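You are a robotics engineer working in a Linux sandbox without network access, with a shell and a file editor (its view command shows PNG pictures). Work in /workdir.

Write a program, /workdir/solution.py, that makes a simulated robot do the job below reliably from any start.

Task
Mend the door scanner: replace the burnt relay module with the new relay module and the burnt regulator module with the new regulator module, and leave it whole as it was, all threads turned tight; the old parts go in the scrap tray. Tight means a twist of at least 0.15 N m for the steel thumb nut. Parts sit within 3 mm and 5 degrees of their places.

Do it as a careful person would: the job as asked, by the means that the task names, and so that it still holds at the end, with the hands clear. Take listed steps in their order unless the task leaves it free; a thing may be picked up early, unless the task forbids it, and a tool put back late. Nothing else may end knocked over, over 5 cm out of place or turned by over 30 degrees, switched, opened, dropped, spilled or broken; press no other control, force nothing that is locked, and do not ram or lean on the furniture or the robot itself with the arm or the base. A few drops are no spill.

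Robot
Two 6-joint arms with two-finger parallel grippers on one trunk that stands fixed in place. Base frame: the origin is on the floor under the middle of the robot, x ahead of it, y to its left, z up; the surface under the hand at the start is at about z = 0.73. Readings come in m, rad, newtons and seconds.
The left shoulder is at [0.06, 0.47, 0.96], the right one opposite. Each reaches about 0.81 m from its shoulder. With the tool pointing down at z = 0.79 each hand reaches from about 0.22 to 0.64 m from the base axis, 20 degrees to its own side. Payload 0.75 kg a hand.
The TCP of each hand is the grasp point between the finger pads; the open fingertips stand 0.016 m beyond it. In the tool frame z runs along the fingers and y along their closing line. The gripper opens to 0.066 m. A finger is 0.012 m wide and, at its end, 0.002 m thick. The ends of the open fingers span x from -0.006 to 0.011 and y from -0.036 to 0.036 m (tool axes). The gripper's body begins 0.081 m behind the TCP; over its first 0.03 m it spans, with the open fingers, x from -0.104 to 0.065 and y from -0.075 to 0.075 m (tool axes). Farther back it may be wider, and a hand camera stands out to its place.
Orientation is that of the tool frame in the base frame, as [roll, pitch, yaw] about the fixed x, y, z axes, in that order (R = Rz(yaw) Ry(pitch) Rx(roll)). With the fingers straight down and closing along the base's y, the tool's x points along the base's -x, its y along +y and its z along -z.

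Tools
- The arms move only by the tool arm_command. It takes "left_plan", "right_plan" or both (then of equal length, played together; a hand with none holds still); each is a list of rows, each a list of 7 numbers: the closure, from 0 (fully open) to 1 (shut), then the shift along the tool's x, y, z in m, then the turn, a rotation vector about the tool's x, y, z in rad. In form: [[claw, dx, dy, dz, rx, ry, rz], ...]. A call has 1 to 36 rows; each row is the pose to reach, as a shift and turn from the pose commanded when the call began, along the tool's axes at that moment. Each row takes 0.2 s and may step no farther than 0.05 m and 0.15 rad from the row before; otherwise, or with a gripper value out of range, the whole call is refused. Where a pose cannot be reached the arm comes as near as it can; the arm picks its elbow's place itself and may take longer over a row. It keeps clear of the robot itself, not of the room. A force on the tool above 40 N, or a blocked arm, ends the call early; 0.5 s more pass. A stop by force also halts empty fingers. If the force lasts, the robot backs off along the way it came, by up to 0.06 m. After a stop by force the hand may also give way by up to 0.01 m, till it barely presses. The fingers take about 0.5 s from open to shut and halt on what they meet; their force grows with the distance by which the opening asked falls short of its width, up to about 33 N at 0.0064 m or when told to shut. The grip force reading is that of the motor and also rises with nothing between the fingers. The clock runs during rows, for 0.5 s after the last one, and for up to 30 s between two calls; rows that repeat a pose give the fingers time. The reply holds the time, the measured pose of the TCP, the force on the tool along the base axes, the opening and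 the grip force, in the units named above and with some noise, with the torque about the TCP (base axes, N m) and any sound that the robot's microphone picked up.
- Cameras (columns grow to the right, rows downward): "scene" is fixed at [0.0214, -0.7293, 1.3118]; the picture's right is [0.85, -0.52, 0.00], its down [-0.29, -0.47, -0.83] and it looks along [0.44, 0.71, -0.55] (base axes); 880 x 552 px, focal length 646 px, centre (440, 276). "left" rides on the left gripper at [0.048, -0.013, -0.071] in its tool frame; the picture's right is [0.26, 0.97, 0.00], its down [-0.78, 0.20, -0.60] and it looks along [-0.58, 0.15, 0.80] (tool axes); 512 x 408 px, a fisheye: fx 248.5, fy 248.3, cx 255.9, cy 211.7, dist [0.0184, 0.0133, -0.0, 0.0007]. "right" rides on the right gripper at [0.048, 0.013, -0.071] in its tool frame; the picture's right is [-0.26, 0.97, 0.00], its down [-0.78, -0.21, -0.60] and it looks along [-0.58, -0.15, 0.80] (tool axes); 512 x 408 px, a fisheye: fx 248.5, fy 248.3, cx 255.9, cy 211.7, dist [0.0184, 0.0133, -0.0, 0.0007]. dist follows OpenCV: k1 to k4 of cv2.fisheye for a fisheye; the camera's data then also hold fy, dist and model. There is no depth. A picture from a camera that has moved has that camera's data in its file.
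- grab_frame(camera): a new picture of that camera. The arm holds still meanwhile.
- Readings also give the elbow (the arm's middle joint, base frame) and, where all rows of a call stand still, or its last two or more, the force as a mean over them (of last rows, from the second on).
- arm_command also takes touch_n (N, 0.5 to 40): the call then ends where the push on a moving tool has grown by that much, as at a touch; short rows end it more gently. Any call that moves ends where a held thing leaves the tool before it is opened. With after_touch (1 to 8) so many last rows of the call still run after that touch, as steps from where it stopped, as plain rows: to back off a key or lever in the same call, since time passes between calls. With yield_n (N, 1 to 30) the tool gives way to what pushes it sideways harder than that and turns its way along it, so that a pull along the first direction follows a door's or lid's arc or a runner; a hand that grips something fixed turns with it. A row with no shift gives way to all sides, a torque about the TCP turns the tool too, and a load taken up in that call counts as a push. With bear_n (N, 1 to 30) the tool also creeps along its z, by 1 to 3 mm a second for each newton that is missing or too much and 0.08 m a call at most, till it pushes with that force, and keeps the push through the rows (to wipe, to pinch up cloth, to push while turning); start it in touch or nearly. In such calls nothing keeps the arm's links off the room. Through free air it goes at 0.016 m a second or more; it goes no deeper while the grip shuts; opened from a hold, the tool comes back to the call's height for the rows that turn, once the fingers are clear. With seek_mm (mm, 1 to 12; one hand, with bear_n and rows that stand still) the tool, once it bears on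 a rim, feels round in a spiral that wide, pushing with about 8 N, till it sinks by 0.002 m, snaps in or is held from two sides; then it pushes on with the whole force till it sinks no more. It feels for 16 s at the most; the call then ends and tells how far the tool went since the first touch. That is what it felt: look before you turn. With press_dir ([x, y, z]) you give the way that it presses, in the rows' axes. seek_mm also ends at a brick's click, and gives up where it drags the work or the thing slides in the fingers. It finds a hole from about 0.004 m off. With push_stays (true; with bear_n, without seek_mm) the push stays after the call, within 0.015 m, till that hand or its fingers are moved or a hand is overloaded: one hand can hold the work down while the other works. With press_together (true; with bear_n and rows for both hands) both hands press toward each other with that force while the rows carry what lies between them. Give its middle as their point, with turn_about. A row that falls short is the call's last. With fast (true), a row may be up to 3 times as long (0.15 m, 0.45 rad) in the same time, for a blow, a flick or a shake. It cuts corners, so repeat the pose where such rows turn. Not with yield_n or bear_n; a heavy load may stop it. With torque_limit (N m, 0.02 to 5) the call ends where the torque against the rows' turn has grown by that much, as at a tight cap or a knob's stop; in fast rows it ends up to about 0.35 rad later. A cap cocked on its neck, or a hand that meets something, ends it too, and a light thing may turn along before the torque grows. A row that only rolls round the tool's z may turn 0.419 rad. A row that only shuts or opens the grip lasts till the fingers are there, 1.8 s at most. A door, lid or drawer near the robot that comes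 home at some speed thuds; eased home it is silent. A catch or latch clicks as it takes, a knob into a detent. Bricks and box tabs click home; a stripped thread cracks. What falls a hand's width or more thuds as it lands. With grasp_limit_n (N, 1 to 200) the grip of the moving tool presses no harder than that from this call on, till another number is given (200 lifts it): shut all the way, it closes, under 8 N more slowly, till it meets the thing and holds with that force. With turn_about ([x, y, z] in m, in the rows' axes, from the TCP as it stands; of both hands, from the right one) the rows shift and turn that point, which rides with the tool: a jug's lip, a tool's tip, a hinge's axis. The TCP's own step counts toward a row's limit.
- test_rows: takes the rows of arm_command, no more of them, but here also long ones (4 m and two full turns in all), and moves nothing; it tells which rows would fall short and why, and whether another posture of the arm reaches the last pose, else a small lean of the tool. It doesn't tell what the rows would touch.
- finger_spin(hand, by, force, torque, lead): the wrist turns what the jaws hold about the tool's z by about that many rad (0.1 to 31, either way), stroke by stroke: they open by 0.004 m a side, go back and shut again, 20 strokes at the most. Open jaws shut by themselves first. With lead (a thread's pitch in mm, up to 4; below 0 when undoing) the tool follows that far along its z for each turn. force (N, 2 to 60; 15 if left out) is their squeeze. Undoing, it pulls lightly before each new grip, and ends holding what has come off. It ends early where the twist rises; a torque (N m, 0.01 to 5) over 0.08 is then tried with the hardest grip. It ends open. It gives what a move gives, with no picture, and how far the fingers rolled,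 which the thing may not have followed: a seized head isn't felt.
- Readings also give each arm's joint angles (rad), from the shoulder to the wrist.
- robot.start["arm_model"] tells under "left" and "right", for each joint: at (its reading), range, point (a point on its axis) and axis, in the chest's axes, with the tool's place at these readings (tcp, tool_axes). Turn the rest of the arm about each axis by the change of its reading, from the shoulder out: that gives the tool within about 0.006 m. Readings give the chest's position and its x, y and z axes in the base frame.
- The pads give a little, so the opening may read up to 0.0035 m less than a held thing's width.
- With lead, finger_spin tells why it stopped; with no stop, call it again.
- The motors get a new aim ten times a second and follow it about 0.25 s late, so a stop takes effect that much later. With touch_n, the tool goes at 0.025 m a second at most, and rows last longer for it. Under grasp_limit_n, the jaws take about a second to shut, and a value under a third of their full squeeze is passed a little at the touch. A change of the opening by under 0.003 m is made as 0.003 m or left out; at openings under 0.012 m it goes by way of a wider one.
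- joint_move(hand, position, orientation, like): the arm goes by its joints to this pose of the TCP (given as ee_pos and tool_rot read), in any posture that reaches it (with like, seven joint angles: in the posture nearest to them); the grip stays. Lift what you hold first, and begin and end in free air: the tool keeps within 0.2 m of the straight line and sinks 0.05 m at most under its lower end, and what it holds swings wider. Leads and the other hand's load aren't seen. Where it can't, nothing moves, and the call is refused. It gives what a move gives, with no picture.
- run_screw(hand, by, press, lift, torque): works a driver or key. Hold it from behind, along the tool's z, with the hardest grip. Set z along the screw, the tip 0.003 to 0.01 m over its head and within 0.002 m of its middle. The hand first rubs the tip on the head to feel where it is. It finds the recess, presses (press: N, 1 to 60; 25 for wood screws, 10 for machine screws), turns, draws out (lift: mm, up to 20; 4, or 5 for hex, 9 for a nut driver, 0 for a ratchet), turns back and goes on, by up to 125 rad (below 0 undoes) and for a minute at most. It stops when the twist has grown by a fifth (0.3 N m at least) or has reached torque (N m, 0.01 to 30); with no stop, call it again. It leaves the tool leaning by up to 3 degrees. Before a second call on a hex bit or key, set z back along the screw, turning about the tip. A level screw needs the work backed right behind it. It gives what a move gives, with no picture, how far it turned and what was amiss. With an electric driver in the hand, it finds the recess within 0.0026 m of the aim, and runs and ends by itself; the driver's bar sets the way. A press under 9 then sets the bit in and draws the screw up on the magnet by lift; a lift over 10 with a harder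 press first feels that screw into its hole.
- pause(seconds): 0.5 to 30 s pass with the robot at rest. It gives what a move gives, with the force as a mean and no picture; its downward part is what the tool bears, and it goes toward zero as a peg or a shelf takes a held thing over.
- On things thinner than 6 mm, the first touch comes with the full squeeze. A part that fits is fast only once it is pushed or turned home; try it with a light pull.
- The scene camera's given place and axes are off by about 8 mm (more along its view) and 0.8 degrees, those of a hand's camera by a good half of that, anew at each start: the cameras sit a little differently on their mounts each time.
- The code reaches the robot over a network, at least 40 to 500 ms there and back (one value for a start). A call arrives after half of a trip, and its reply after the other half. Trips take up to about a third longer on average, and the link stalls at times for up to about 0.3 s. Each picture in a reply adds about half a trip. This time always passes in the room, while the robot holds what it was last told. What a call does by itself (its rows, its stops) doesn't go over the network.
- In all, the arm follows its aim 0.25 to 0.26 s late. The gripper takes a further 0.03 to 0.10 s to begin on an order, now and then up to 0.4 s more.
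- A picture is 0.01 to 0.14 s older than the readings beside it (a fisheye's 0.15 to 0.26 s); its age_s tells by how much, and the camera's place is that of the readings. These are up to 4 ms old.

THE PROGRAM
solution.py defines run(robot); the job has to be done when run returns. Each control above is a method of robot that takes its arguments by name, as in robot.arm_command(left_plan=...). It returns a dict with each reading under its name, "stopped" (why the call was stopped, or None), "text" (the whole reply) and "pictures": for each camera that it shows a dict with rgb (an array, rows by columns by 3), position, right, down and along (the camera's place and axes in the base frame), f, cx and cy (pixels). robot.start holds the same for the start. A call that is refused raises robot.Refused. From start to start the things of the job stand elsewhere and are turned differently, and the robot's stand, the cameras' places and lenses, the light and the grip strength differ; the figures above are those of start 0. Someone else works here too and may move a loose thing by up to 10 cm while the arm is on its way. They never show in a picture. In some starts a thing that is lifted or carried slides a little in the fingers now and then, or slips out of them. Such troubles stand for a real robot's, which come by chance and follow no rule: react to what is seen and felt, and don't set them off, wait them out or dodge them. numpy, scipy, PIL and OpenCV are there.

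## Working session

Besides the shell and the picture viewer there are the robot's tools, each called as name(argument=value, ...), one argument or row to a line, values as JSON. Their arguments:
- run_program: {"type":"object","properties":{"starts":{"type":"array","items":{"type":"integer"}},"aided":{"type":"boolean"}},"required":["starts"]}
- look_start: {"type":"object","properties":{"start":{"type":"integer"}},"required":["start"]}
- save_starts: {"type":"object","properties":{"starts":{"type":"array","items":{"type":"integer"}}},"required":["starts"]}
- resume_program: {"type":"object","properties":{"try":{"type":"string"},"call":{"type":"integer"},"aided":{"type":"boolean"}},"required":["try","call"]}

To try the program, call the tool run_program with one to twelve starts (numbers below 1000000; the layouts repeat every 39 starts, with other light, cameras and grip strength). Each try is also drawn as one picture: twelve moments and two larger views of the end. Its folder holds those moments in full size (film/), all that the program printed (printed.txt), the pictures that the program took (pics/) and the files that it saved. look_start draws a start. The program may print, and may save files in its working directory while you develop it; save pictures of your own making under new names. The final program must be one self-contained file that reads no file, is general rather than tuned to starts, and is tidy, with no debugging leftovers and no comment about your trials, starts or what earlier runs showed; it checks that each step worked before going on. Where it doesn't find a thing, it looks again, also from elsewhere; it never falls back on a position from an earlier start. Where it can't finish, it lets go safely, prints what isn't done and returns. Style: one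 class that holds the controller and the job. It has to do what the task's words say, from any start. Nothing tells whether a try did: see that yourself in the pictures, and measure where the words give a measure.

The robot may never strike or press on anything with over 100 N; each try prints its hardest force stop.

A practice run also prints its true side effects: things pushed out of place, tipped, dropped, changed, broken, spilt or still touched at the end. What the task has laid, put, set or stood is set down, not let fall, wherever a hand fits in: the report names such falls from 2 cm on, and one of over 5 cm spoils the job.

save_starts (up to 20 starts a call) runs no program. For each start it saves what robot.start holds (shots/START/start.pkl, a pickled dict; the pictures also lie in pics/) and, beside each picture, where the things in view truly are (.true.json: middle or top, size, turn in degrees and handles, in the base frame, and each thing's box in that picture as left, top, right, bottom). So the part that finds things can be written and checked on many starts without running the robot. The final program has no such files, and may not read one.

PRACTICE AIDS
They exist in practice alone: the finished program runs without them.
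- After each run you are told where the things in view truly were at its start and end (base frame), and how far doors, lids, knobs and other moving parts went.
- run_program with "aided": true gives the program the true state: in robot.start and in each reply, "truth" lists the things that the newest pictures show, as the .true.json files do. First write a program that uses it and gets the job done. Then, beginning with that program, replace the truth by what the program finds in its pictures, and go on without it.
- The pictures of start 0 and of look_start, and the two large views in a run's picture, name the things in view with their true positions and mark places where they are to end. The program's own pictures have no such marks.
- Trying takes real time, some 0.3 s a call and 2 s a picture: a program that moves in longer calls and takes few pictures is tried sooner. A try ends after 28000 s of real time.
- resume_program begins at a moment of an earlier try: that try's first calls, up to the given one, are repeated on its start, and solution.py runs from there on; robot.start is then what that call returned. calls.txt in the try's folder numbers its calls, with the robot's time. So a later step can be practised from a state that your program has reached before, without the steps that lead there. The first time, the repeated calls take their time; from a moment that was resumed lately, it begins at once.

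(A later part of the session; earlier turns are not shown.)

```bash
cd /workdir; cat src/1_geo.py src/2_arm.py
```

```text
"""Mend the door scanner: swap its two burnt modules for the new ones and close it up again.

The arms are soft and their readings are off, so all fine work goes by the hand cameras: models of the parts are
fitted to the edges in each picture, and one Kalman filter keeps the parts' poses together with the arms' errors.
A hand's pose is that of the point midway between its fingertips.
"""
from itertools import product
from types import SimpleNamespace

import cv2
import numpy as np
from scipy.linalg import block_diag
from scipy.spatial.transform import Rotation

MM = 0.001
UP = np.array([0.0, 0.0, 1.0])
DOWN = np.diag([-1.0, 1.0, -1.0])
BOARD_TOP = 0.741
BOARD_COLOUR = (110, 125, 140)


# Poses

def turn(vector):
    return Rotation.from_rotvec(vector).as_matrix()


def turn_of(matrix):
    return Rotation.from_matrix(matrix[:3, :3]).as_rotvec()


def yaw_of(pose):
    return np.arctan2(pose[1, 0] - pose[0, 1], pose[0, 0] + pose[1, 1])


def frame(place=(0, 0, 0), axes=np.eye(3)):
    pose = np.eye(4)
    pose[:3, :3], pose[:3, 3] = axes, place
    return pose


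def standing(place, yaw=0.0, height=BOARD_TOP):
    return frame((place[0], place[1], height), turn(yaw * UP))


def inverse(pose):
    return frame(-pose[:3, :3].T @ pose[:3, 3], pose[:3, :3].T)


def apply(pose, points):
    return np.asarray(points) @ pose[:3, :3].T + pose[:3, 3]


def unit(vectors):
    return vectors / (np.linalg.norm(vectors, axis=-1, keepdims=True) + 1e-12)


def nudge(step, pivot):
    """The motion that turns by step[3:] about the pivot and shifts by step[:3]."""
    axes = turn(step[3:])
    return frame(pivot + step[:3] - axes @ pivot, axes)


def moved(pose, shift, twist=(0, 0, 0)):
    return nudge(np.r_[shift, twist], pose[:3, 3]) @ pose


def raised(pose, height):
    return moved(pose, height * UP)


def difference(goal, pose):
    """The shift and turn, in the outer frame's axes, that lead from a pose to a goal."""
    return np.r_[goal[:3, 3] - pose[:3, 3], turn_of(goal[:3, :3] @ pose[:3, :3].T)]


def carried(lever):
    """What turns a nudge about one point into the same nudge about a point this far from it."""
    return np.block([[np.eye(3), np.cross(np.eye(3), lever).T], [np.zeros((3, 3)), np.eye(3)]])


# Shapes. A solid is a row: round or not, middle, half sizes, colour, and the weight of its edges in a fit, which is
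# negative for bare metal, whose brightness can't be foretold. A body is a pair of solids and their pose.

def block(x, y, across, along, foot, top, colour=(0, 0, 0), weight=1):
    return [0, *(MM * np.array([x, y, (foot + top) / 2, across / 2, along / 2, (top - foot) / 2])), *colour, weight]


def disc(x, y, diameter, foot, top, colour, weight=1):
    return [1, *block(x, y, diameter, diameter, foot, top, colour, weight)[1:]]


def bounds(bodies):
    """The lowest and the highest corner of the upright box round bodies."""
    signs = np.array(list(product((-1, 1), repeat=3)))[:, None]
    points = np.vstack([apply(pose, solids[:, 1:4] + signs * solids[:, 4:7]).reshape(-1, 3) for solids, pose in bodies])
    return points.min(0), points.max(0)


def gap_between(box, other):
    return np.maximum(other[0] - box[1], box[0] - other[1])[..., :2].max(-1)


def cast(eye, directions, bodies):
    """Depth, colour and face number of what rays meet first among bodies."""
    count = len(directions)
    depth, colour, face = np.full(count, np.inf), np.full((count, 3), BOARD_COLOUR, float), np.full(count, -1)
    for number, (solids, pose) in enumerate(bodies):
        origin = (apply(inverse(pose), eye) - solids[:, 1:4])[None]
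        way = (directions @ pose[:3, :3] + 1e-12)[:, None]
        middle, half = -origin / way, solids[:, 4:7] / np.abs(way)
        near, far = middle - half, middle + half
        discs = solids[:, 0] == 1
        flat = (way[..., :2] ** 2).sum(-1)
        closest = -(origin[:, discs, :2] * way[..., :2]).sum(-1) / flat
        chord = closest ** 2 - ((origin[:, discs, :2] ** 2).sum(-1) - solids[discs, 4] ** 2) / flat
        chord = np.where(chord > 0, np.sqrt(np.abs(chord)), -1)
        near[:, discs, :2], far[:, discs, :2] = (closest - chord)[..., None], (closest + chord)[..., None]
        enter = near.max(-1)
        enter[(enter > far.min(-1)) | (enter < 0)] = np.inf
        first, each = enter.argmin(1), np.arange(count)
        side, nearer = near[each, first].argmax(-1), enter[each, first] < depth
        depth[nearer] = enter[each, first][nearer]
        colour[nearer] = (solids[first, 7:10] * np.where(side == 2, 1, 0.7)[:, None])[nearer]
        face[nearer] = (1000 * number + 3 * first + side)[nearer]
    return depth, colour, face


def outline(solids, eye, spacing):
    """Points, tangents and solid numbers along the edges of solids, as seen from an eye in their frame."""
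    points, tangents, owners = [], [], []
    for number, solid in enumerate(solids):
        middle, half = solid[1:4], solid[4:7]
        step = spacing * np.linalg.norm(middle - eye)
        levels = (1, -1) if half[2] > 0.3 * MM else (1,)
        lines = []
        if solid[0]:
            angle = np.linspace(0, 2 * np.pi, max(10, int(2 * np.pi * half[0] / step)), endpoint=False)
            ring = np.c_[np.cos(angle), np.sin(angle), 0 * angle]
            for level in levels:
                points.append(middle + half * (ring + level * UP))
                tangents.append(np.cross(UP, ring))
            towards = eye - middle
            spread = np.arccos(half[0] / max(half[0], np.hypot(*towards[:2])))
            for angle in np.arctan2(towards[1], towards[0]) + np.array([-spread, spread]):
                lines.append(([np.cos(angle), np.sin(angle), 0], 2))
        else:
            for a in (-1, 1):
                lines += [([0, a, level], 0) for level in levels] + [([a, 0, level], 1) for level in levels]
                lines += [([a, b, 0], 2) for b in (-1, 1)]
        for corner, axis in lines:
            count = min(int(2 * half[axis] / step + 0.3), 40)
            along = (np.arange(count) + 0.7) / (count + 0.4) * 2 - 1
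            points.append(middle + half * (corner + along[:, None] * np.eye(3)[axis]))
            tangents.append(np.tile(np.eye(3)[axis], (count, 1)))
        owners += [number] * (sum(map(len, points)) - len(owners))
    return np.vstack(points), np.vstack(tangents), np.array(owners, int)


# Pictures

def project(lens, points):
    """Pixels of points given in a fisheye's frame."""
    side = np.hypot(points[:, 0], points[:, 1]) + 1e-12
    angle = np.arctan2(side, points[:, 2])
    radius = angle * np.polyval([*lens["dist"][::-1], 1], angle ** 2)
    return points[:, :2] * (radius / side)[:, None] * [lens["f"], lens["fy"]] + [lens["cx"], lens["cy"]]


def rays(lens, pixels):
    """Unit rays in a fisheye's frame through pixels."""
    flat = (pixels - [lens["cx"], lens["cy"]]) / [lens["f"], lens["fy"]]
    angle = radius = np.linalg.norm(flat, axis=1) + 1e-12
    for _ in range(8):
        angle = radius / np.polyval([*lens["dist"][::-1], 1], angle ** 2)
    return np.c_[flat * (np.sin(angle) / radius)[:, None], np.cos(angle)]


def pixels_of(view, points):
    return project(view.lens, apply(inverse(view.pose), points))


def tone(rgb):
    """Log colours, with brightness counting less than hue so that shadows matter little."""
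    logs = np.log(np.asarray(rgb, np.float32) + 12)
    return logs - 0.6 * logs.mean(-1, keepdims=True)


def sample(image, pixels):
    pixels = pixels.astype(np.float32)
    return cv2.remap(image, pixels[..., 0], pixels[..., 1], cv2.INTER_LINEAR, borderMode=cv2.BORDER_REPLICATE)


def contrast(change, expected):
    """The part of a change of tone that is as expected, and the size expected; where none is, any change will do."""
    size = np.linalg.norm(expected, axis=-1)
    along = np.where(size > 0, (change * unit(expected)).sum(-1), np.linalg.norm(change, axis=-1))
    return along, np.where(size > 0, size, 0.3)


def edges_seen(view, bodies, others, spacing=0.016):
    """The bodies' edge points that the view should show, with the change of tone expected across each."""
    eye, found = view.pose[:3, 3], []
    for number, (solids, pose) in enumerate(bodies):
        point, tangent, owner = outline(solids, apply(inverse(pose), eye), spacing)
        found.append((apply(pose, point), tangent @ pose[:3, :3].T, 1000 * number + 3 * owner, solids[owner, 10]))
    points, tangents, owners, weights = map(np.concatenate, zip(*found))
    pixels = pixels_of(view, points)
    along = pixels_of(view, points + MM * tangents) - pixels
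    normals, reach = unit(along[:, ::-1] * [1, -1]), np.linalg.norm(points - eye, axis=1)
    beside = pixels + np.array([-2.2, -0.15, 0.15, 2.2])[:, None, None] * normals
    depth, colour, face = cast(eye, rays(view.lens, beside.reshape(-1, 2)) @ view.pose[:3, :3].T, bodies + others)
    depth, colour, face = depth.reshape(4, -1), colour.reshape(4, -1, 3), face.reshape(4, -1)
    own = ((face >= owners) & (face < owners + 3) & (np.abs(depth - reach) < 2 * MM))[1:3].any(0)
    change = (tone(colour[2]) - tone(colour[1])) * (weights > 0)[:, None]
    alone = np.abs(colour[[0, 3]] - colour[[1, 2]]).max((0, 2)) < 1
    keep = own & (face[1] != face[2]) & ((np.linalg.norm(change, axis=1) > 0.05) | (weights < 0))
    keep &= (sample(view.clear, pixels[None])[0] > 0) & (np.linalg.norm(along, axis=1) * reach > 0.06)
    return SimpleNamespace(points=points[keep], normals=normals[keep], change=change[keep], owners=owners[keep],
                           weights=(np.abs(weights) * np.where(alone, 1, 0.3))[keep])


def edges_of(view, bodies, others):
    """The edges of bodies that move as one among others, as a function of their motion."""
    return lambda motion: edges_seen(view, [(solids, motion @ pose) for solids, pose in bodies], others)


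def slopes(view, points, pivot):
    """Pixels of points, and how they shift with each part of a nudge."""
    pixels = pixels_of(view, points)
    shifted = [pixels_of(view, apply(nudge(step, pivot), points)) for step in 1e-5 * np.eye(6)]
    return pixels, (np.stack(shifted, -1) - pixels[..., None]) / 1e-5


def measure(view, edges, pixels, span):
    """How far along its normal each edge lies from its pixel, and how clearly it shows."""
    steps = np.arange(-span - 2, span + 2.1, 0.5)
    each = np.arange(len(pixels))
    line = pixels[:, None] + steps[:, None] * edges.normals[:, None]
    aside = edges.normals[:, None, ::-1] * [1, -1]
    profile = sum(sample(view.rgb, line + k * aside) for k in (-1, 0, 1)) / 3
    change = tone(profile[:, 4:]) - tone(profile[:, :-4])
    response, size = contrast(change, edges.change[:, None])
    match = response / (np.linalg.norm(change, axis=2) + 1e-6)
    peak = (response[:, 1:-1] >= response[:, :-2]) & (response[:, 1:-1] >= response[:, 2:])
    clarity = (np.clip(response / (0.03 + 0.35 * size), 0, 1) * np.clip(2 * match - 0.5, 0, 1))[:, 1:-1] * peak
    best = (clarity * np.exp(-0.5 * (steps[3:-3] / span) ** 2)).argmax(1)
    local = profile[each[:, None], np.clip(best[:, None] + 3 + np.arange(-5, 6), 0, len(steps) - 1)]
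    rise = np.einsum("nsc,nc->ns", np.diff(local, axis=1), unit(local[:, 8] - local[:, 2]))
    rise = np.clip(rise - 0.3 * rise.max(1, keepdims=True), 0, None) ** 2
    offset = steps[best + 3] + (rise * (np.arange(-4.5, 5) / 2)).sum(1) / (rise.sum(1) + 1e-9)
    return offset, clarity[each, best]


def search(view, edges, pivot, root):
    """The nudge, among those that the spread allows, that lays the edges best on the picture."""
    rng = np.random.default_rng(0)
    pixels, slope = slopes(view, edges.points, pivot)
    width = np.sqrt(((slope @ root) ** 2).sum((1, 2)).mean())
    best, scale = np.zeros((1, 6)), 1.0
    while width * scale > 1.2:
        blur = np.clip(width * scale / 5, 1, 3)
        tries = best[rng.integers(len(best), size=1000)] + scale * rng.normal(size=(1000, 6))
        tries[:len(best)] = best
        few = rng.permutation(len(pixels))[:200]
        smooth = cv2.GaussianBlur(view.tones, (0, 0), blur)
        spots = pixels[few] + np.tensordot(tries @ root.T, slope[few], (1, 2))
        across = (0.7 + blur) * edges.normals[few]
        response, size = contrast(sample(smooth, spots + across) - sample(smooth, spots - across), edges.change[few])
        score = np.clip(response / (0.03 + 0.5 * size), -0.2, 1) @ edges.weights[few] / edges.weights[few].sum()
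        best = tries[np.argsort(0.004 * (tries ** 2).sum(1) - score)[:15]]
        scale *= 0.55
    return root @ best[0]


def fit(view, model, pivot, root, motion=None):
    """Move a model till its edges lie on the view's picture, beginning with the given motion or with a search.

    root is a square root of the covariance of the nudge about the pivot. Returns the motion, the share of the edges
    found in place (None if they are out of sight), and the covariance that is left.
    """
    unseen = np.eye(4), None, root @ root.T
    if motion is None:
        edges = model(np.eye(4))
        if len(edges.points) < 12:
            return unseen
        motion = nudge(search(view, edges, pivot, root), pivot)
    for spans in ((4, 3, 3), (2.5, 2, 2)):
        edges, start = model(motion), inverse(motion)
        if len(edges.points) < 12:
            return unseen
        for span in spans:
            pixels, slope = slopes(view, apply(motion @ start, edges.points), apply(motion, pivot))
            offsets, found = measure(view, edges, pixels, span)
            rows = np.einsum("ni,nij->nj", edges.normals, slope) @ root
            gone = np.linalg.solve(root, np.r_[apply(motion, pivot) - pivot, turn_of(motion)])
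            step = np.zeros(6)
            for _ in range(5):
                weighted = rows.T * edges.weights * found / (1 + ((offsets - rows @ step) / (0.35 * span)) ** 2) ** 2
                normal = weighted @ rows + np.eye(6)
                step = np.linalg.solve(normal, weighted @ offsets - gone)
            motion = nudge(root @ step, apply(motion, pivot)) @ motion
    share = np.average(found * (np.abs(offsets - rows @ step) < 1), weights=edges.weights)
    return motion, share, root @ np.linalg.inv(normal) @ root.T


def look_alikes(view, bodies, area, count=3):
    """The likenesses and poses of the spots in an area of the board that best match the bodies' colours from above."""
    low, high = bounds(bodies)
    cell, eye = np.linalg.norm(high[:2]) / 12, 50 * UP
    across = cell * np.arange(-16, 17)
    directions = unit(np.array(list(product(across, across, [0]))) - eye)
    depth, _, face = cast(eye, directions, bodies)
    height = BOARD_TOP + eye[2] - np.median(depth[face >= 0])
    xs, ys = (np.arange(first - 8 * cell, last + 8 * cell, cell) for first, last in zip(*area))
    grid = np.stack(np.meshgrid(xs, ys, [height], indexing="ij"), -1)[:, :, 0]
    pixels = pixels_of(view, grid.reshape(-1, 3)).reshape(len(xs), len(ys), 2)
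    clear = sample(view.clear, pixels) > 0
    if not clear.any():
        return []
    tones = sample(cv2.GaussianBlur(view.tones, (0, 0), 0.3 * view.lens["f"] * cell / (view.pose[2, 3] - height)), pixels)
    tones = (tones - np.median(tones[clear], axis=0)) * clear[..., None]
    yaws, scores = np.arange(24) * np.pi / 12, []
    for yaw in yaws:
        _, colour, face = cast(eye, directions @ turn(yaw * UP), bodies)
        support = cv2.dilate((face >= 0).reshape(33, 33).astype(np.float32), np.ones((7, 7)))
        support /= support.sum()
        pattern = tone(colour).reshape(33, 33, 3)
        pattern -= np.tensordot(support, pattern)
        own = np.tensordot(support, pattern ** 2).sum()
        shared = sum(cv2.filter2D(tones[..., k], -1, support * pattern[..., k]) for k in range(3))
        seen = cv2.filter2D((tones ** 2).sum(2), -1, support) - (cv2.filter2D(tones, -1, support) ** 2).sum(2)
        scores.append(shared / np.sqrt(own * (seen + 0.2 * own)))
    best, found = np.max(scores, 0) * clear, []
    for _ in range(count):
        spot = np.unravel_index(best.argmax(), best.shape)
        found.append((best[spot], standing(grid[spot], yaws[np.argmax([score[spot] for score in scores])])))
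        best[np.linalg.norm(grid - grid[spot], axis=2) < 8 * cell] = 0
    return found


# The arms

JOINTS = [0, 1, 3, 4, 5, 6]
TIPS = frame((0.0033, 0, 0.0163))
WRIST = np.array([-0.0033, 0, -0.2163])
OPEN = 0.066
MOUNTS = {"left": frame((0.0447, -0.0128, -0.0871), turn((-0.544, -0.4188, 1.2642))),
          "right": frame((0.0447, 0.0128, -0.0871), turn((-0.4485, -0.5824, 1.7594)))}
FINGER_EDGES = MM * np.array([[(2.7, 0.1, 0.1), (-2.9, 0, -0.1)], [(-6, 0.3, -3.2), (-24.5, 5.4, -55.2)],
                              [(13.1, 18, -39.4), (5.5, 2.8, -2.6)]])
FINGER_HULLS = [MM * np.array([(5.7, 0, 0.7), (5.7, 2, 0.7), (-5.3, 0, 0.7), (-28, 6, -66), (16, 23, -51), (16, 4, -51)]),
                MM * np.array([(x, y, z) for x, z in ((15, -40), (22, -49), (21, -62), (7, -94), (-27, -94), (-27, -66))
                               for y in (3, 30)])]
# An arm's errors: its stand (6), its joints' zeros (6), their sag (4) and its camera's mount (6)
ERROR_SPREAD = np.array([0.01] * 3 + [0.004, 0.004, 0.05] + [0.02] * 3 + [0.04] * 3 + [0.02] * 4
                        + [0.004, 0.003, 0.005] + [0.005] * 3)
WOBBLE = np.array([0.0004] * 3 + [0.003] * 3)
# By joint: N m for each rad of lag, the lag that friction causes, and how much that lag varies
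STIFFNESS = np.array([80, 330, 230, 50, 100, 10])
SLACK = np.array([0.002, 0.014, 0.006, 0.002, 0.004, 0.004])
JERK = np.array([0.001, 0.002, 0.004, 0.002, 0.003, 0.003])


def forward(arm, angles):
    """The hand's pose at these joint angles, and its Jacobian."""
    motion, axes, points = np.eye(4), [], []
    for axis, point, axes_turned in zip(arm.axes, arm.points, turn(arm.axes * (angles - arm.rest)[:, None])):
        axes.append(motion[:3, :3] @ axis)
        points.append(apply(motion, point))
        motion = motion @ frame(point - axes_turned @ point, axes_turned)
    pose = motion @ arm.tips
    return pose, np.c_[np.cross(axes, pose[:3, 3] - points), axes].T


def stretch(arm, pose):
    """The way from the shoulder to the wrist."""
    return apply(pose, WRIST) - arm.points[1]


def solve(arm, goal, angles):
    """Joint angles near the given ones that bring the hand nearest to a goal."""
    way = stretch(arm, goal)
    goal = moved(goal, unit(way) * min(0, 0.597 - np.linalg.norm(way)))
    for _ in range(40):
        pose, slope = forward(arm, angles)
        step = np.linalg.solve(slope.T @ slope + 1e-5 * np.eye(6), slope.T @ difference(goal, pose))
        angles = angles + step * min(1, 0.4 / (np.abs(step).max() + 1e-12))
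        angles[2] = max(angles[2], 0.22)
        if np.abs(step).max() < 1e-5:
            break
    return angles


def true_pose(arm, angles, errors):
    """Where the hand truly is at these joint readings, given the arm's errors."""
    pose, slope = forward(arm, angles)
    lever = slope[2] + np.cross(slope[3:].T, -0.116 * pose[:3, 2])[:, 2]
    sag = np.r_[0, errors[12:16] * lever[1:5], 0]
    return nudge(errors[:6], np.array([0.45, 0, 0.78])) @ forward(arm, angles + errors[6:12] + sag)[0]


def mount(hand, errors):
    return moved(MOUNTS[hand.name], errors[16:19], errors[19:22])


def camera_pose(picture):
    axes = np.array([picture["right"], picture["down"], picture["along"]]).T
    return frame(picture["position"], Rotation.from_matrix(axes).as_matrix())


def finger_edges(view, pose, width):
    """The fingers' outline, as a function of their motion."""
    points, tangents = [], []
    for side in (1, -1):
        for (first, last), count in zip(FINGER_EDGES * [1, side, 1] + [0, side * width / 2, 0], (5, 22, 18)):
            points.append(np.linspace(first, last, count))
            tangents.append(np.tile(side * unit(first - last), (count, 1)))
    points, tangents = np.vstack(points), np.vstack(tangents)
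    along = pixels_of(view, apply(pose, points + MM * tangents)) - pixels_of(view, apply(pose, points))
    change = np.tile(tone([130, 135, 140]) - tone([45, 45, 45]), (len(points), 1))
    return lambda motion: SimpleNamespace(points=apply(motion @ pose, points), normals=unit(along[:, ::-1] * [1, -1]),
                                          change=change, weights=np.ones(len(points)))


def hand_solids(width):
    width = width / MM
    return np.array([block(0, 0, 14, width + 10, -15, 0), block(-2, 0, 30, width + 28, -35, -15),
                     block(-3, 0, 48, width + 56, -97, -35), block(0, 0, 60, 150, -130, -97),
                     block(-23, 0, 169, 50, -130, -97)])


def grasp_at(point, yaw, lean):
    """The pose of a hand that points down at a point, turned by yaw and leaning about its closing line."""
    return frame(point + 5 * MM * abs(np.sin(lean)) * UP, turn(yaw * UP) @ turn((0, lean, 0)) @ DOWN)


# The parts, in mm. hold: where the fingertips take a part; width: the opening that then reads; seat: its place on the
# back plate; mouth: how far over its seat it first meets its studs or sockets.

def part(solids, hold=(0, 0, 0), width=0, seat=(0, 0, 0), mouth=0, weight=0):
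    return dict(solids=np.array(solids, float), hold=MM * np.array(hold), width=MM * width,
                seat=frame(MM * np.array(seat)), mouth=MM * mouth, weight=weight)


def relay(board, cube, weight):
    return part([block(0, 0, 26, 48, 8, 9.6, board, weight), block(1.8, 0, 15.6, 19.6, 9.6, 24, cube, weight),
                 block(0, 18.5, 8.1, 5.6, 0, 8, BLACK, weight), block(0, -18.5, 13.2, 5.6, 0, 8, BLACK, weight)],
                (1.8, 0, 12), 14.4, (0, 28, 10), 7.8)


def regulator(board, sink, can, weight):
    return part([block(0, 0, 24, 42, 8, 9.6, board, weight), block(2.1, 3.1, 15, 18, 9.6, 24, sink, -0.3 * weight),
                 disc(3.1, -13, 7.5, 9.6, 21, can, 0.5 * weight), block(0, 15.5, 15.7, 5.6, 0, 8, BLACK, weight),
                 block(0, -15.5, 5.6, 5.6, 0, 8, BLACK, weight)], (2.1, 3.1, 12), 13.7, (0, -29, 10), 7.8)


def thumb_nut(y):
    return part([disc(0, 0, 22, 0, 14, STEEL, -0.5), disc(0, 0, 5.5, 14, 14.1, (60, 60, 60), 2)],
                (0, 0, 4), 21.6, (0, y, 60), 11)


BLACK, CHARRED, STEEL, RED, ORANGE = (25, 25, 25), (45, 42, 42), (150, 150, 155), (190, 45, 45), (220, 110, 30)
SOCKETS = ((46.5, 12.3), (9.5, 17), (-13.5, 19.9), (-44.5, 9.5))
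PARTS = {
    "scanner": part([block(0, 0, 76, 196, 0, 6, (160, 170, 190)), block(0, 0, 46, 114, 6, 9.5, (20, 100, 60))]
                    + [disc(0, y, 5, 6, 71, STEEL, -0.3) for y in (-66, 66)]
                    + [block(0, y, across, 9, 9.5, 17.5, (45, 45, 48)) for y, across in SOCKETS],
                    (0, 0, 38), 57.2, weight=6.4),
    "burnt relay": relay((70, 45, 42), CHARRED, 0.3),
    "burnt regulator": regulator((70, 60, 42), CHARRED, CHARRED, 0.3),
    "new relay": relay((170, 30, 35), (45, 75, 190), 1),
    "new regulator": regulator((200, 165, 40), STEEL, (70, 70, 130), 1),
    "clamp": part([block(0, 0, 18, 148, 29, 33, ORANGE), block(0, 0, 15, 90, 33, 39, ORANGE, 0.5)]
                  + [disc(0, y, 12, 0, 29, ORANGE, 0.5) for y in (-66, 66)], (0, 0, 28), 17.1, (0, 0, 6), 65),
    "coil board": part([block(0, 0, 44, 152, 7, 9, (35, 60, 160)), block(0, 0, 14, 24, 9, 15, (175, 175, 160))]
                       + [disc(0, y, 12, 0, 7, BLACK, 0) for y in (-66, 66)], (0, 0, 10.3), 13, (0, 0, 39), 32),
    "cover": part([block(0, 0, 58, 170, 0, 54, (215, 215, 205)), block(0, 0, 44, 90, 54, 54.1, (35, 60, 100))],
                  (0, 0, 39), 57.2, (0, 0, 6), 13.7),
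    "left nut": thumb_nut(66),
    "right nut": thumb_nut(-66),
    "scrap tray": part([block(0, 0, 94, 144, 0, 4, RED, 0.3)] + [block(x, 0, 3, 150, 0, 28, RED) for x in (-48.5, 48.5)]
                       + [block(0, y, 100, 3, 0, 28, RED) for y in (-73.5, 73.5)]),
}
PITCH = 1 * MM
THREAD = 6 * MM
TIGHT = 0.15

# The work
AREA = np.array([[0.2, -0.55], [0.64, 0.55]])
BOARD = np.array([[-0.165, -0.39], [0.135, 0.39]])
WORK_X = 0.375
FLAT = np.array([1, 1, 0, 0, 0, 12.0])
IN_HAND = np.array([0.002, 0.0004, 0.0015, 0.012, 0.04, 0.012])
SURE = 0.35
MARGIN = 0.012
ROLL = 2.8
LEAN = 0.45
FIRM, LIGHT = 200, 14
```

```bash
cd /workdir; cat src/3_ctl.py
```

```text
class Mender:
    """The controller and the job. A step that goes wrong raises RuntimeError and is tried again with free hands."""

    def __init__(self, robot):
        self.robot = robot
        self.doubt = np.zeros((0, 0))
        self.hands = [self.new_hand(name) for name in ("left", "right")]
        self.things = {name: self.new_thing(name) for name in PARTS}
        self.scanner, self.tray = self.things["scanner"], self.things["scrap tray"]
        for thing in self.things.values():
            if thing.mouth and not thing.name.startswith("new"):
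                thing.parent, thing.lost = self.scanner, False
        self.home = self.work_place = None
        self.read(robot.start)
        for hand in self.hands:
            hand.command = hand.reading
            hand.skew = camera_pose(robot.start["pictures"][hand.name])[:3, 3] - (hand.reading @ MOUNTS[hand.name])[:3, 3]

    # What is known: the errors of both arms and the pose of each thing on what carries it

    def new_state(self, spread):
        self.doubt = block_diag(self.doubt, np.diag(spread ** 2))
        return slice(len(self.doubt) - len(spread), len(self.doubt))

    def new_hand(self, name):
        start = self.robot.start
        model, chest = start["arm_model"][name], frame(start["chest position"], np.array(start["chest axes"]).T)
        tool = frame(model["tcp"], Rotation.from_matrix(np.array(model["tool_axes"]).T).as_matrix())
        arm = SimpleNamespace(rest=np.array(model["at"])[JOINTS], points=apply(chest, np.array(model["point"])[JOINTS]),
                              axes=unit(np.array(model["axis"])[JOINTS] @ chest[:3, :3].T), tips=chest @ tool @ TIPS)
        return SimpleNamespace(name=name, arm=arm, side=np.sign(arm.points[0, 1]), parent=None, opening=OPEN, resting=False,
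                               errors=np.zeros(22), at=self.new_state(ERROR_SPREAD), lag=np.c_[np.zeros(6), SLACK],
                               lag_doubt=np.array([np.diag([1, 0.1]) * (slack + 0.003) ** 2 for slack in SLACK]))

    def new_thing(self, name):
        return SimpleNamespace(name=name, local=PARTS[name]["seat"], parent=None, lost=True,
                               at=self.new_state(np.zeros(6)), **PARTS[name])

    def pose(self, item):
        if item is None:
            return np.eye(4)
        if hasattr(item, "arm"):
            return true_pose(item.arm, item.angles, item.errors)
        return self.pose(item.parent) @ item.local

    def camera(self, hand, errors):
        return true_pose(hand.arm, hand.angles, errors) @ mount(hand, errors)

    def rides(self, thing, carrier):
        return thing is carrier or (thing is not None and self.rides(thing.parent, carrier))

    def bodies(self, carrier, pose=None):
        """The bodies of all that rides on a carrier, where it is or if it had this pose."""
        motion = np.eye(4) if pose is None else pose @ inverse(self.pose(carrier))
        return [(each.solids, motion @ self.pose(each)) for each in self.things.values() if self.rides(each, carrier)]

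    def others(self, *carriers):
        return [(each.solids, self.pose(each)) for each in self.things.values()
                if not (each.lost or getattr(each.parent, "lost", False) or any(self.rides(each, one) for one in carriers))]

    def held(self, hand):
        return next((thing for thing in self.things.values() if thing.parent is hand), None)

    def loosen(self, thing, spread, pivot=None):
        """Allow for a thing having shifted and turned by so much along and about its carrier's axes."""
        root = np.diag(spread) if pivot is None else carried(thing.local[:3, 3] - pivot) @ np.diag(spread)
        self.doubt[thing.at, thing.at] += root @ root.T

    def attach(self, thing, parent, local, spread, pivot=None):
        thing.parent, thing.local = parent, local
        self.doubt[thing.at], self.doubt[:, thing.at] = 0, 0
        self.loosen(thing, spread, pivot)

    def sway(self, item, pivot, pose_at=None):
        """How an item is nudged about a pivot by each of the filter's states."""
        if item is None:
            return np.zeros((6, len(self.doubt)))
        slope = self.sway(item.parent, pivot)
        if hasattr(item, "arm"):
            pose_at = pose_at or (lambda errors: true_pose(item.arm, item.angles, errors))
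            pose = pose_at(item.errors)
            own = np.array([difference(pose_at(item.errors + step), pose) for step in 1e-5 * np.eye(22)]).T / 1e-5
        else:
            pose, own = self.pose(item), np.kron(np.eye(2), self.pose(item.parent)[:3, :3])
        slope[:, item.at] += carried(pivot - pose[:3, 3]) @ own
        return slope

    def read(self, reply):
        for hand in self.hands:
            place, angles, joints, hand.force, hand.torque, hand.width = (reply[f"{hand.name}_{key}"] for key in (
                "ee_pos", "tool_rot", "joint angles", "wrist_force", "wrist_torque", "width"))
            self.note(hand, frame(place, Rotation.from_euler("xyz", angles).as_matrix()) @ TIPS, np.array(joints)[JOINTS])
        return reply

    @staticmethod
    def note(hand, reading, angles):
        """Take the joint angles that agree best with both the joints' and the tool's readings."""
        pose, slope = forward(hand.arm, angles)
        weighted = slope.T * [100, 100, 100, 2, 2, 2]
        hand.angles = angles + np.linalg.solve(weighted @ slope + 0.3 * np.eye(6), weighted @ difference(reading, pose))
        hand.reading = reading

    # Seeing

    def view_of(self, hand, picture):
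        self.note(hand, moved(camera_pose(picture), -hand.skew) @ inverse(MOUNTS[hand.name]), hand.angles)
        rgb = picture["rgb"].astype(np.float32)
        clear = np.pad(np.ones((len(rgb) - 8, rgb.shape[1] - 8), np.uint8), 4)
        rows, columns = np.indices(clear.shape)
        clear[np.hypot(columns - picture["cx"], rows - picture["cy"]) > 1.09 * picture["f"]] = 0
        for side, hull in product((1, -1), FINGER_HULLS):
            corners = apply(inverse(mount(hand, hand.errors)), (hull + [0, hand.width / 2, 0]) * [1, side, 1])
            dense = np.linspace(corners[:, None], corners[None], 6).reshape(-1, 3)
            shape = cv2.convexHull(project(picture, dense).round().astype(np.int32))
            cv2.fillConvexPoly(clear, shape, 0)
            cv2.polylines(clear, [shape], True, 0, 5)
        return SimpleNamespace(hand=hand, rgb=rgb, tones=tone(rgb), lens=picture, clear=clear,
                               pose=self.camera(hand, hand.errors))

    def look(self, hand):
        return self.view_of(hand, self.robot.grab_frame(camera=hand.name)["pictures"][hand.name])

    def learn(self, view, item, model, least, guess=None):
        """Fit the edges of what rides on an item to the view and, if enough are found, correct all that this tells of."""
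        hand, pivot = view.hand, self.pose(item)[:3, 3]
        slope = self.sway(item, pivot) - self.sway(hand, pivot, lambda errors: self.camera(hand, errors))
        wobble = carried(pivot - self.pose(hand)[:3, 3]) * WOBBLE * (0.2 if self.rides(item, hand) else 1)
        spread = slope @ self.doubt @ slope.T + wobble @ wobble.T
        motion, share, left = fit(view, model, pivot, np.linalg.cholesky(spread), guess)
        if (share or 0) < least:
            return False
        gain = self.doubt @ slope.T @ np.linalg.inv(spread)
        step = gain @ np.r_[apply(motion, pivot) - pivot, turn_of(motion)]
        self.doubt = self.doubt - gain @ (spread - left) @ gain.T
        for each in self.hands:
            each.errors = each.errors + step[each.at]
        for each in self.things.values():
            each.local = moved(each.local, *np.split(step[each.at], 2))
        view.pose = self.camera(hand, hand.errors)
        return True

    def see_fingers(self, view):
        return self.learn(view, view.hand, finger_edges(view, self.pose(view.hand), view.hand.width), 0.6)

    def see(self, view, thing, guess=None):
        """Whether the view shows a thing about where it should be."""
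        return self.learn(view, thing, edges_of(view, self.bodies(thing), self.others(thing)), SURE, guess)

    def match(self, view, thing, pose, spread):
        """The share of a thing's edges that the view shows near a pose, and the pose in which it shows them."""
        model = edges_of(view, self.bodies(thing, pose), self.others(thing))
        motion, share, _ = fit(view, model, pose[:3, 3], np.diag(spread))
        return share or 0, motion @ pose

    def either_way(self, view, thing, pose, spread):
        """The best match of a thing near a pose or turned end for end; one with like ends keeps the way it faced."""
        poses = [pose, pose @ frame(axes=turn(np.pi * UP))]
        if not thing.hold[0]:
            poses = [max(poses, key=lambda each: each[:3, 0] @ self.pose(thing)[:3, 0])]
        return max((self.match(view, thing, each, spread) for each in poses), key=lambda found: found[0])

    def find(self, view, thing):
        """Look for a thing all over the board as far as the view shows it."""
        bodies = self.bodies(thing, np.eye(4))
        size = np.linalg.norm(bounds(bodies)[1][:2])
        spread = [size / 8, size / 8, 0.008, 0.05, 0.05, 0.12]
        found = [self.either_way(view, thing, pose, spread) for likeness, pose in look_alikes(view, bodies, AREA)
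                 if likeness > 0.45]
        share, pose = max(found, key=lambda each: each[0], default=(0, None))
        if share < 0.4:
            return False
        if thing.lost:
            ray = pose[:3, 3] - view.pose[:3, 3]
            place = pose[:3, 3] + ray * (BOARD_TOP - pose[2, 3]) / ray[2]
            askew = np.array([0, 0, 0.005, 0.15, 0.15, 0]) * (size < 0.05)
            self.attach(thing, None, standing(place, yaw_of(pose)), 0.015 * FLAT + askew)
        seen = self.see(view, thing, pose @ inverse(self.pose(thing)))
        thing.lost &= not seen
        return seen

    # Moving

    def angles_for(self, hand, goal, angles):
        """The joint readings, near the given ones, at which the hand truly has this pose."""
        for _ in range(2):
            told = forward(hand.arm, angles)[0]
            angles = solve(hand.arm, goal @ inverse(true_pose(hand.arm, angles, hand.errors)) @ told, angles)
        return angles

    def posture(self, hand, goal):
        """The joint readings for a goal anywhere in reach, with the elbow up and the wrist's roll in its range."""
        way = stretch(hand.arm, goal)
        angles = np.array([np.arctan2(way[1], way[0]), 0.5, 1.3, 0, 1.3, 0])
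        angles[5] = yaw_of(forward(hand.arm, angles)[0][:3, :3].T @ goal[:3, :3])
        angles = self.angles_for(hand, goal, angles)
        angles[5] = (angles[5] + np.pi) % (2 * np.pi) - np.pi
        return angles

    def upright(self, hand, point, roll):
        """The pose that points straight down at a point with the wrist at this roll."""
        pose = frame(point, DOWN)
        return moved(pose, np.zeros(3), (self.posture(hand, pose)[5] - roll) * UP)

    def send(self, hand, commands, **options):
        """Run the hand through these commanded poses, a row each."""
        steps = [TIPS @ inverse(hand.command) @ command @ inverse(TIPS) for command in commands]
        rows = [[float(value) for value in (1 - hand.opening / OPEN, *step[:3, 3], *turn_of(step))] for step in steps]
        reply = self.read(self.robot.arm_command(**{f"{hand.name}_plan": rows}, **options))
        hand.command, hand.resting = hand.reading if reply["stopped"] else commands[-1], False
        if reply["stopped"] and "torque_limit" not in options:
            raise RuntimeError(f"the {hand.name} hand was stopped: {reply['stopped']}")
        return reply

    def follow(self, hand, path, free=True, lift=0, **options):
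        """Lead the joints through these angles, each commanded ahead by as much as friction and a load hold it back.

        In free air, where the joints come to rest shows how much that is.
        """
        start, last, ways, commands = hand.angles, hand.angles, np.zeros(6), []
        lift += getattr(self.held(hand), "weight", 0)
        for angles in path:
            moves = np.abs(angles - last) > 0.4 * JERK
            ways, last = np.where(moves, np.sign(angles - last), ways), np.where(moves, angles, last)
            aim = angles + hand.lag[:, 0] + hand.lag[:, 1] * ways + lift * forward(hand.arm, angles)[1][2] / STIFFNESS
            commands.append(forward(hand.arm, aim)[0])
        calls = int(max(len(path) / 36, np.abs(path[-1] - start).sum() / 2.9)) + 1
        for rows in np.array_split(np.array(commands), calls):
            reply = self.send(hand, rows, fast=True, **options)
            if reply["stopped"]:
                return reply
        for joint in np.flatnonzero(ways * (free and not lift)):
            row, doubt = np.array([1, ways[joint]]), hand.lag_doubt[joint]
            doubt += np.diag([0.1 + 4 * np.linalg.norm(last[:5] - start[:5]), 0.02]) * JERK[joint] ** 2
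            gain = doubt @ row / (row @ doubt @ row + JERK[joint] ** 2)
            hand.lag[joint] += gain * (aim[joint] - hand.angles[joint] - row @ hand.lag[joint])
            doubt -= np.outer(gain, row @ doubt)
        return reply

    def line(self, hand, goal, pace=0.025, sweep=0.28):
        """Joint angles along a straight line of the fingertips, the hand turning as the joints would turn it."""
        first, last, start = hand.angles, self.posture(hand, goal), self.pose(hand)[:3, 3]
        count = int(max(np.linalg.norm(goal[:3, 3] - start) / pace, np.linalg.norm(last - first) / sweep)) + 1
        path = []
        for share in np.r_[np.arange(1, count) / count, 1 - 0.3 / count, 1]:
            angles = first + share * (last - first)
            axes = true_pose(hand.arm, angles, hand.errors)[:3, :3]
            path.append(self.angles_for(hand, frame(start + share * (goal[:3, 3] - start), axes), angles))
        return path + path[-1:]

    def go(self, hand, goal, pace=0.025, sweep=0.28, **options):
        return self.follow(hand, self.line(hand, goal, pace, sweep), **options)

    def settle(self, hand, goal, near=0.0007, point=np.zeros(3)):
        """Bring a point of the hand to where it would be at the goal, with the least motion of the joints."""
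        goal, tolerance = goal @ frame(point), near * np.array([1, 1, 1.6, 20, 20, 10])
        if np.linalg.norm(difference(goal, self.pose(hand) @ frame(point)) / tolerance) > 6:
            self.go(hand, goal @ frame(-point), pace=0.015)
        for _ in range(7):
            pose = self.pose(hand)
            miss = difference(goal, pose @ frame(point)) / tolerance
            if np.linalg.norm(miss) < 1.2:
                break
            slope = carried(pose[:3, :3] @ point) @ forward(hand.arm, hand.angles)[1] / tolerance[:, None]
            step = np.linalg.solve(slope.T @ slope + np.diag(0.02 / JERK ** 2), slope.T @ miss)
            self.follow(hand, [hand.angles + step] * 2)

    def sink(self, hand, depth):
        """Lower the hand by its shoulder alone, so that no other joint's lag can lead it astray."""
        step = np.eye(6)[1] * depth / -forward(hand.arm, hand.angles)[1][2, 1]
        self.follow(hand, [hand.angles + share * step for share in (0.3, 0.65, 1, 1)], free=False)

    def grip(self, hand, opening, squeeze=FIRM):
        hand.opening = min(opening, OPEN)
        self.send(hand, [hand.command] * 2, grasp_limit_n=squeeze)

    def overlap(self, own, poses, others, margin):
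        """How much higher bodies that go through these poses must be to pass over the others."""
        points = np.vstack([apply(pose, outline(solids, 10 * UP, 0.0015)[0]) for solids, pose in own])
        points = np.vstack([apply(pose, points) for pose in poses])
        most = BOARD_TOP + margin - points[:, 2].min()
        for solids, pose in others:
            local = apply(inverse(pose), points)[:, None]
            over = (np.abs(local[..., :2] - solids[:, 1:3]) < solids[:, 4:6] + margin).all(-1)
            most = (solids[:, 3] + solids[:, 6] + margin - local[..., 2])[over].max(initial=most)
        return most

    def travel(self, hand, goal):
        """Bring the hand and its load to a goal, or as near over it as keeps them above all things on the way."""
        start = self.pose(hand)
        poses = [start] + [true_pose(hand.arm, angles, hand.errors) for angles in self.line(hand, goal)]
        own = [(hand_solids(max(hand.width, hand.opening)), np.eye(4))] + self.bodies(hand, np.eye(4))
        level = self.overlap(own, [raised(pose, -pose[2, 3]) for pose in poses], self.others(hand), MARGIN)
        if level > start[2, 3] + 2 * MM:
            self.go(hand, raised(start, level - start[2, 3]), pace=0.01 if self.held(hand) else 0.02)
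        self.go(hand, raised(goal, max(0, level - goal[2, 3])), pace=0.01 if self.scanner.parent is hand else 0.025)

    def rest(self, hand):
        if not hand.resting:
            self.travel(hand, frame((0.33, 0.3 * hand.side, BOARD_TOP + 0.17), DOWN))
            hand.resting = True

    def make_way_for(self, hand):
        self.rest(self.hands[hand is self.hands[0]])
```

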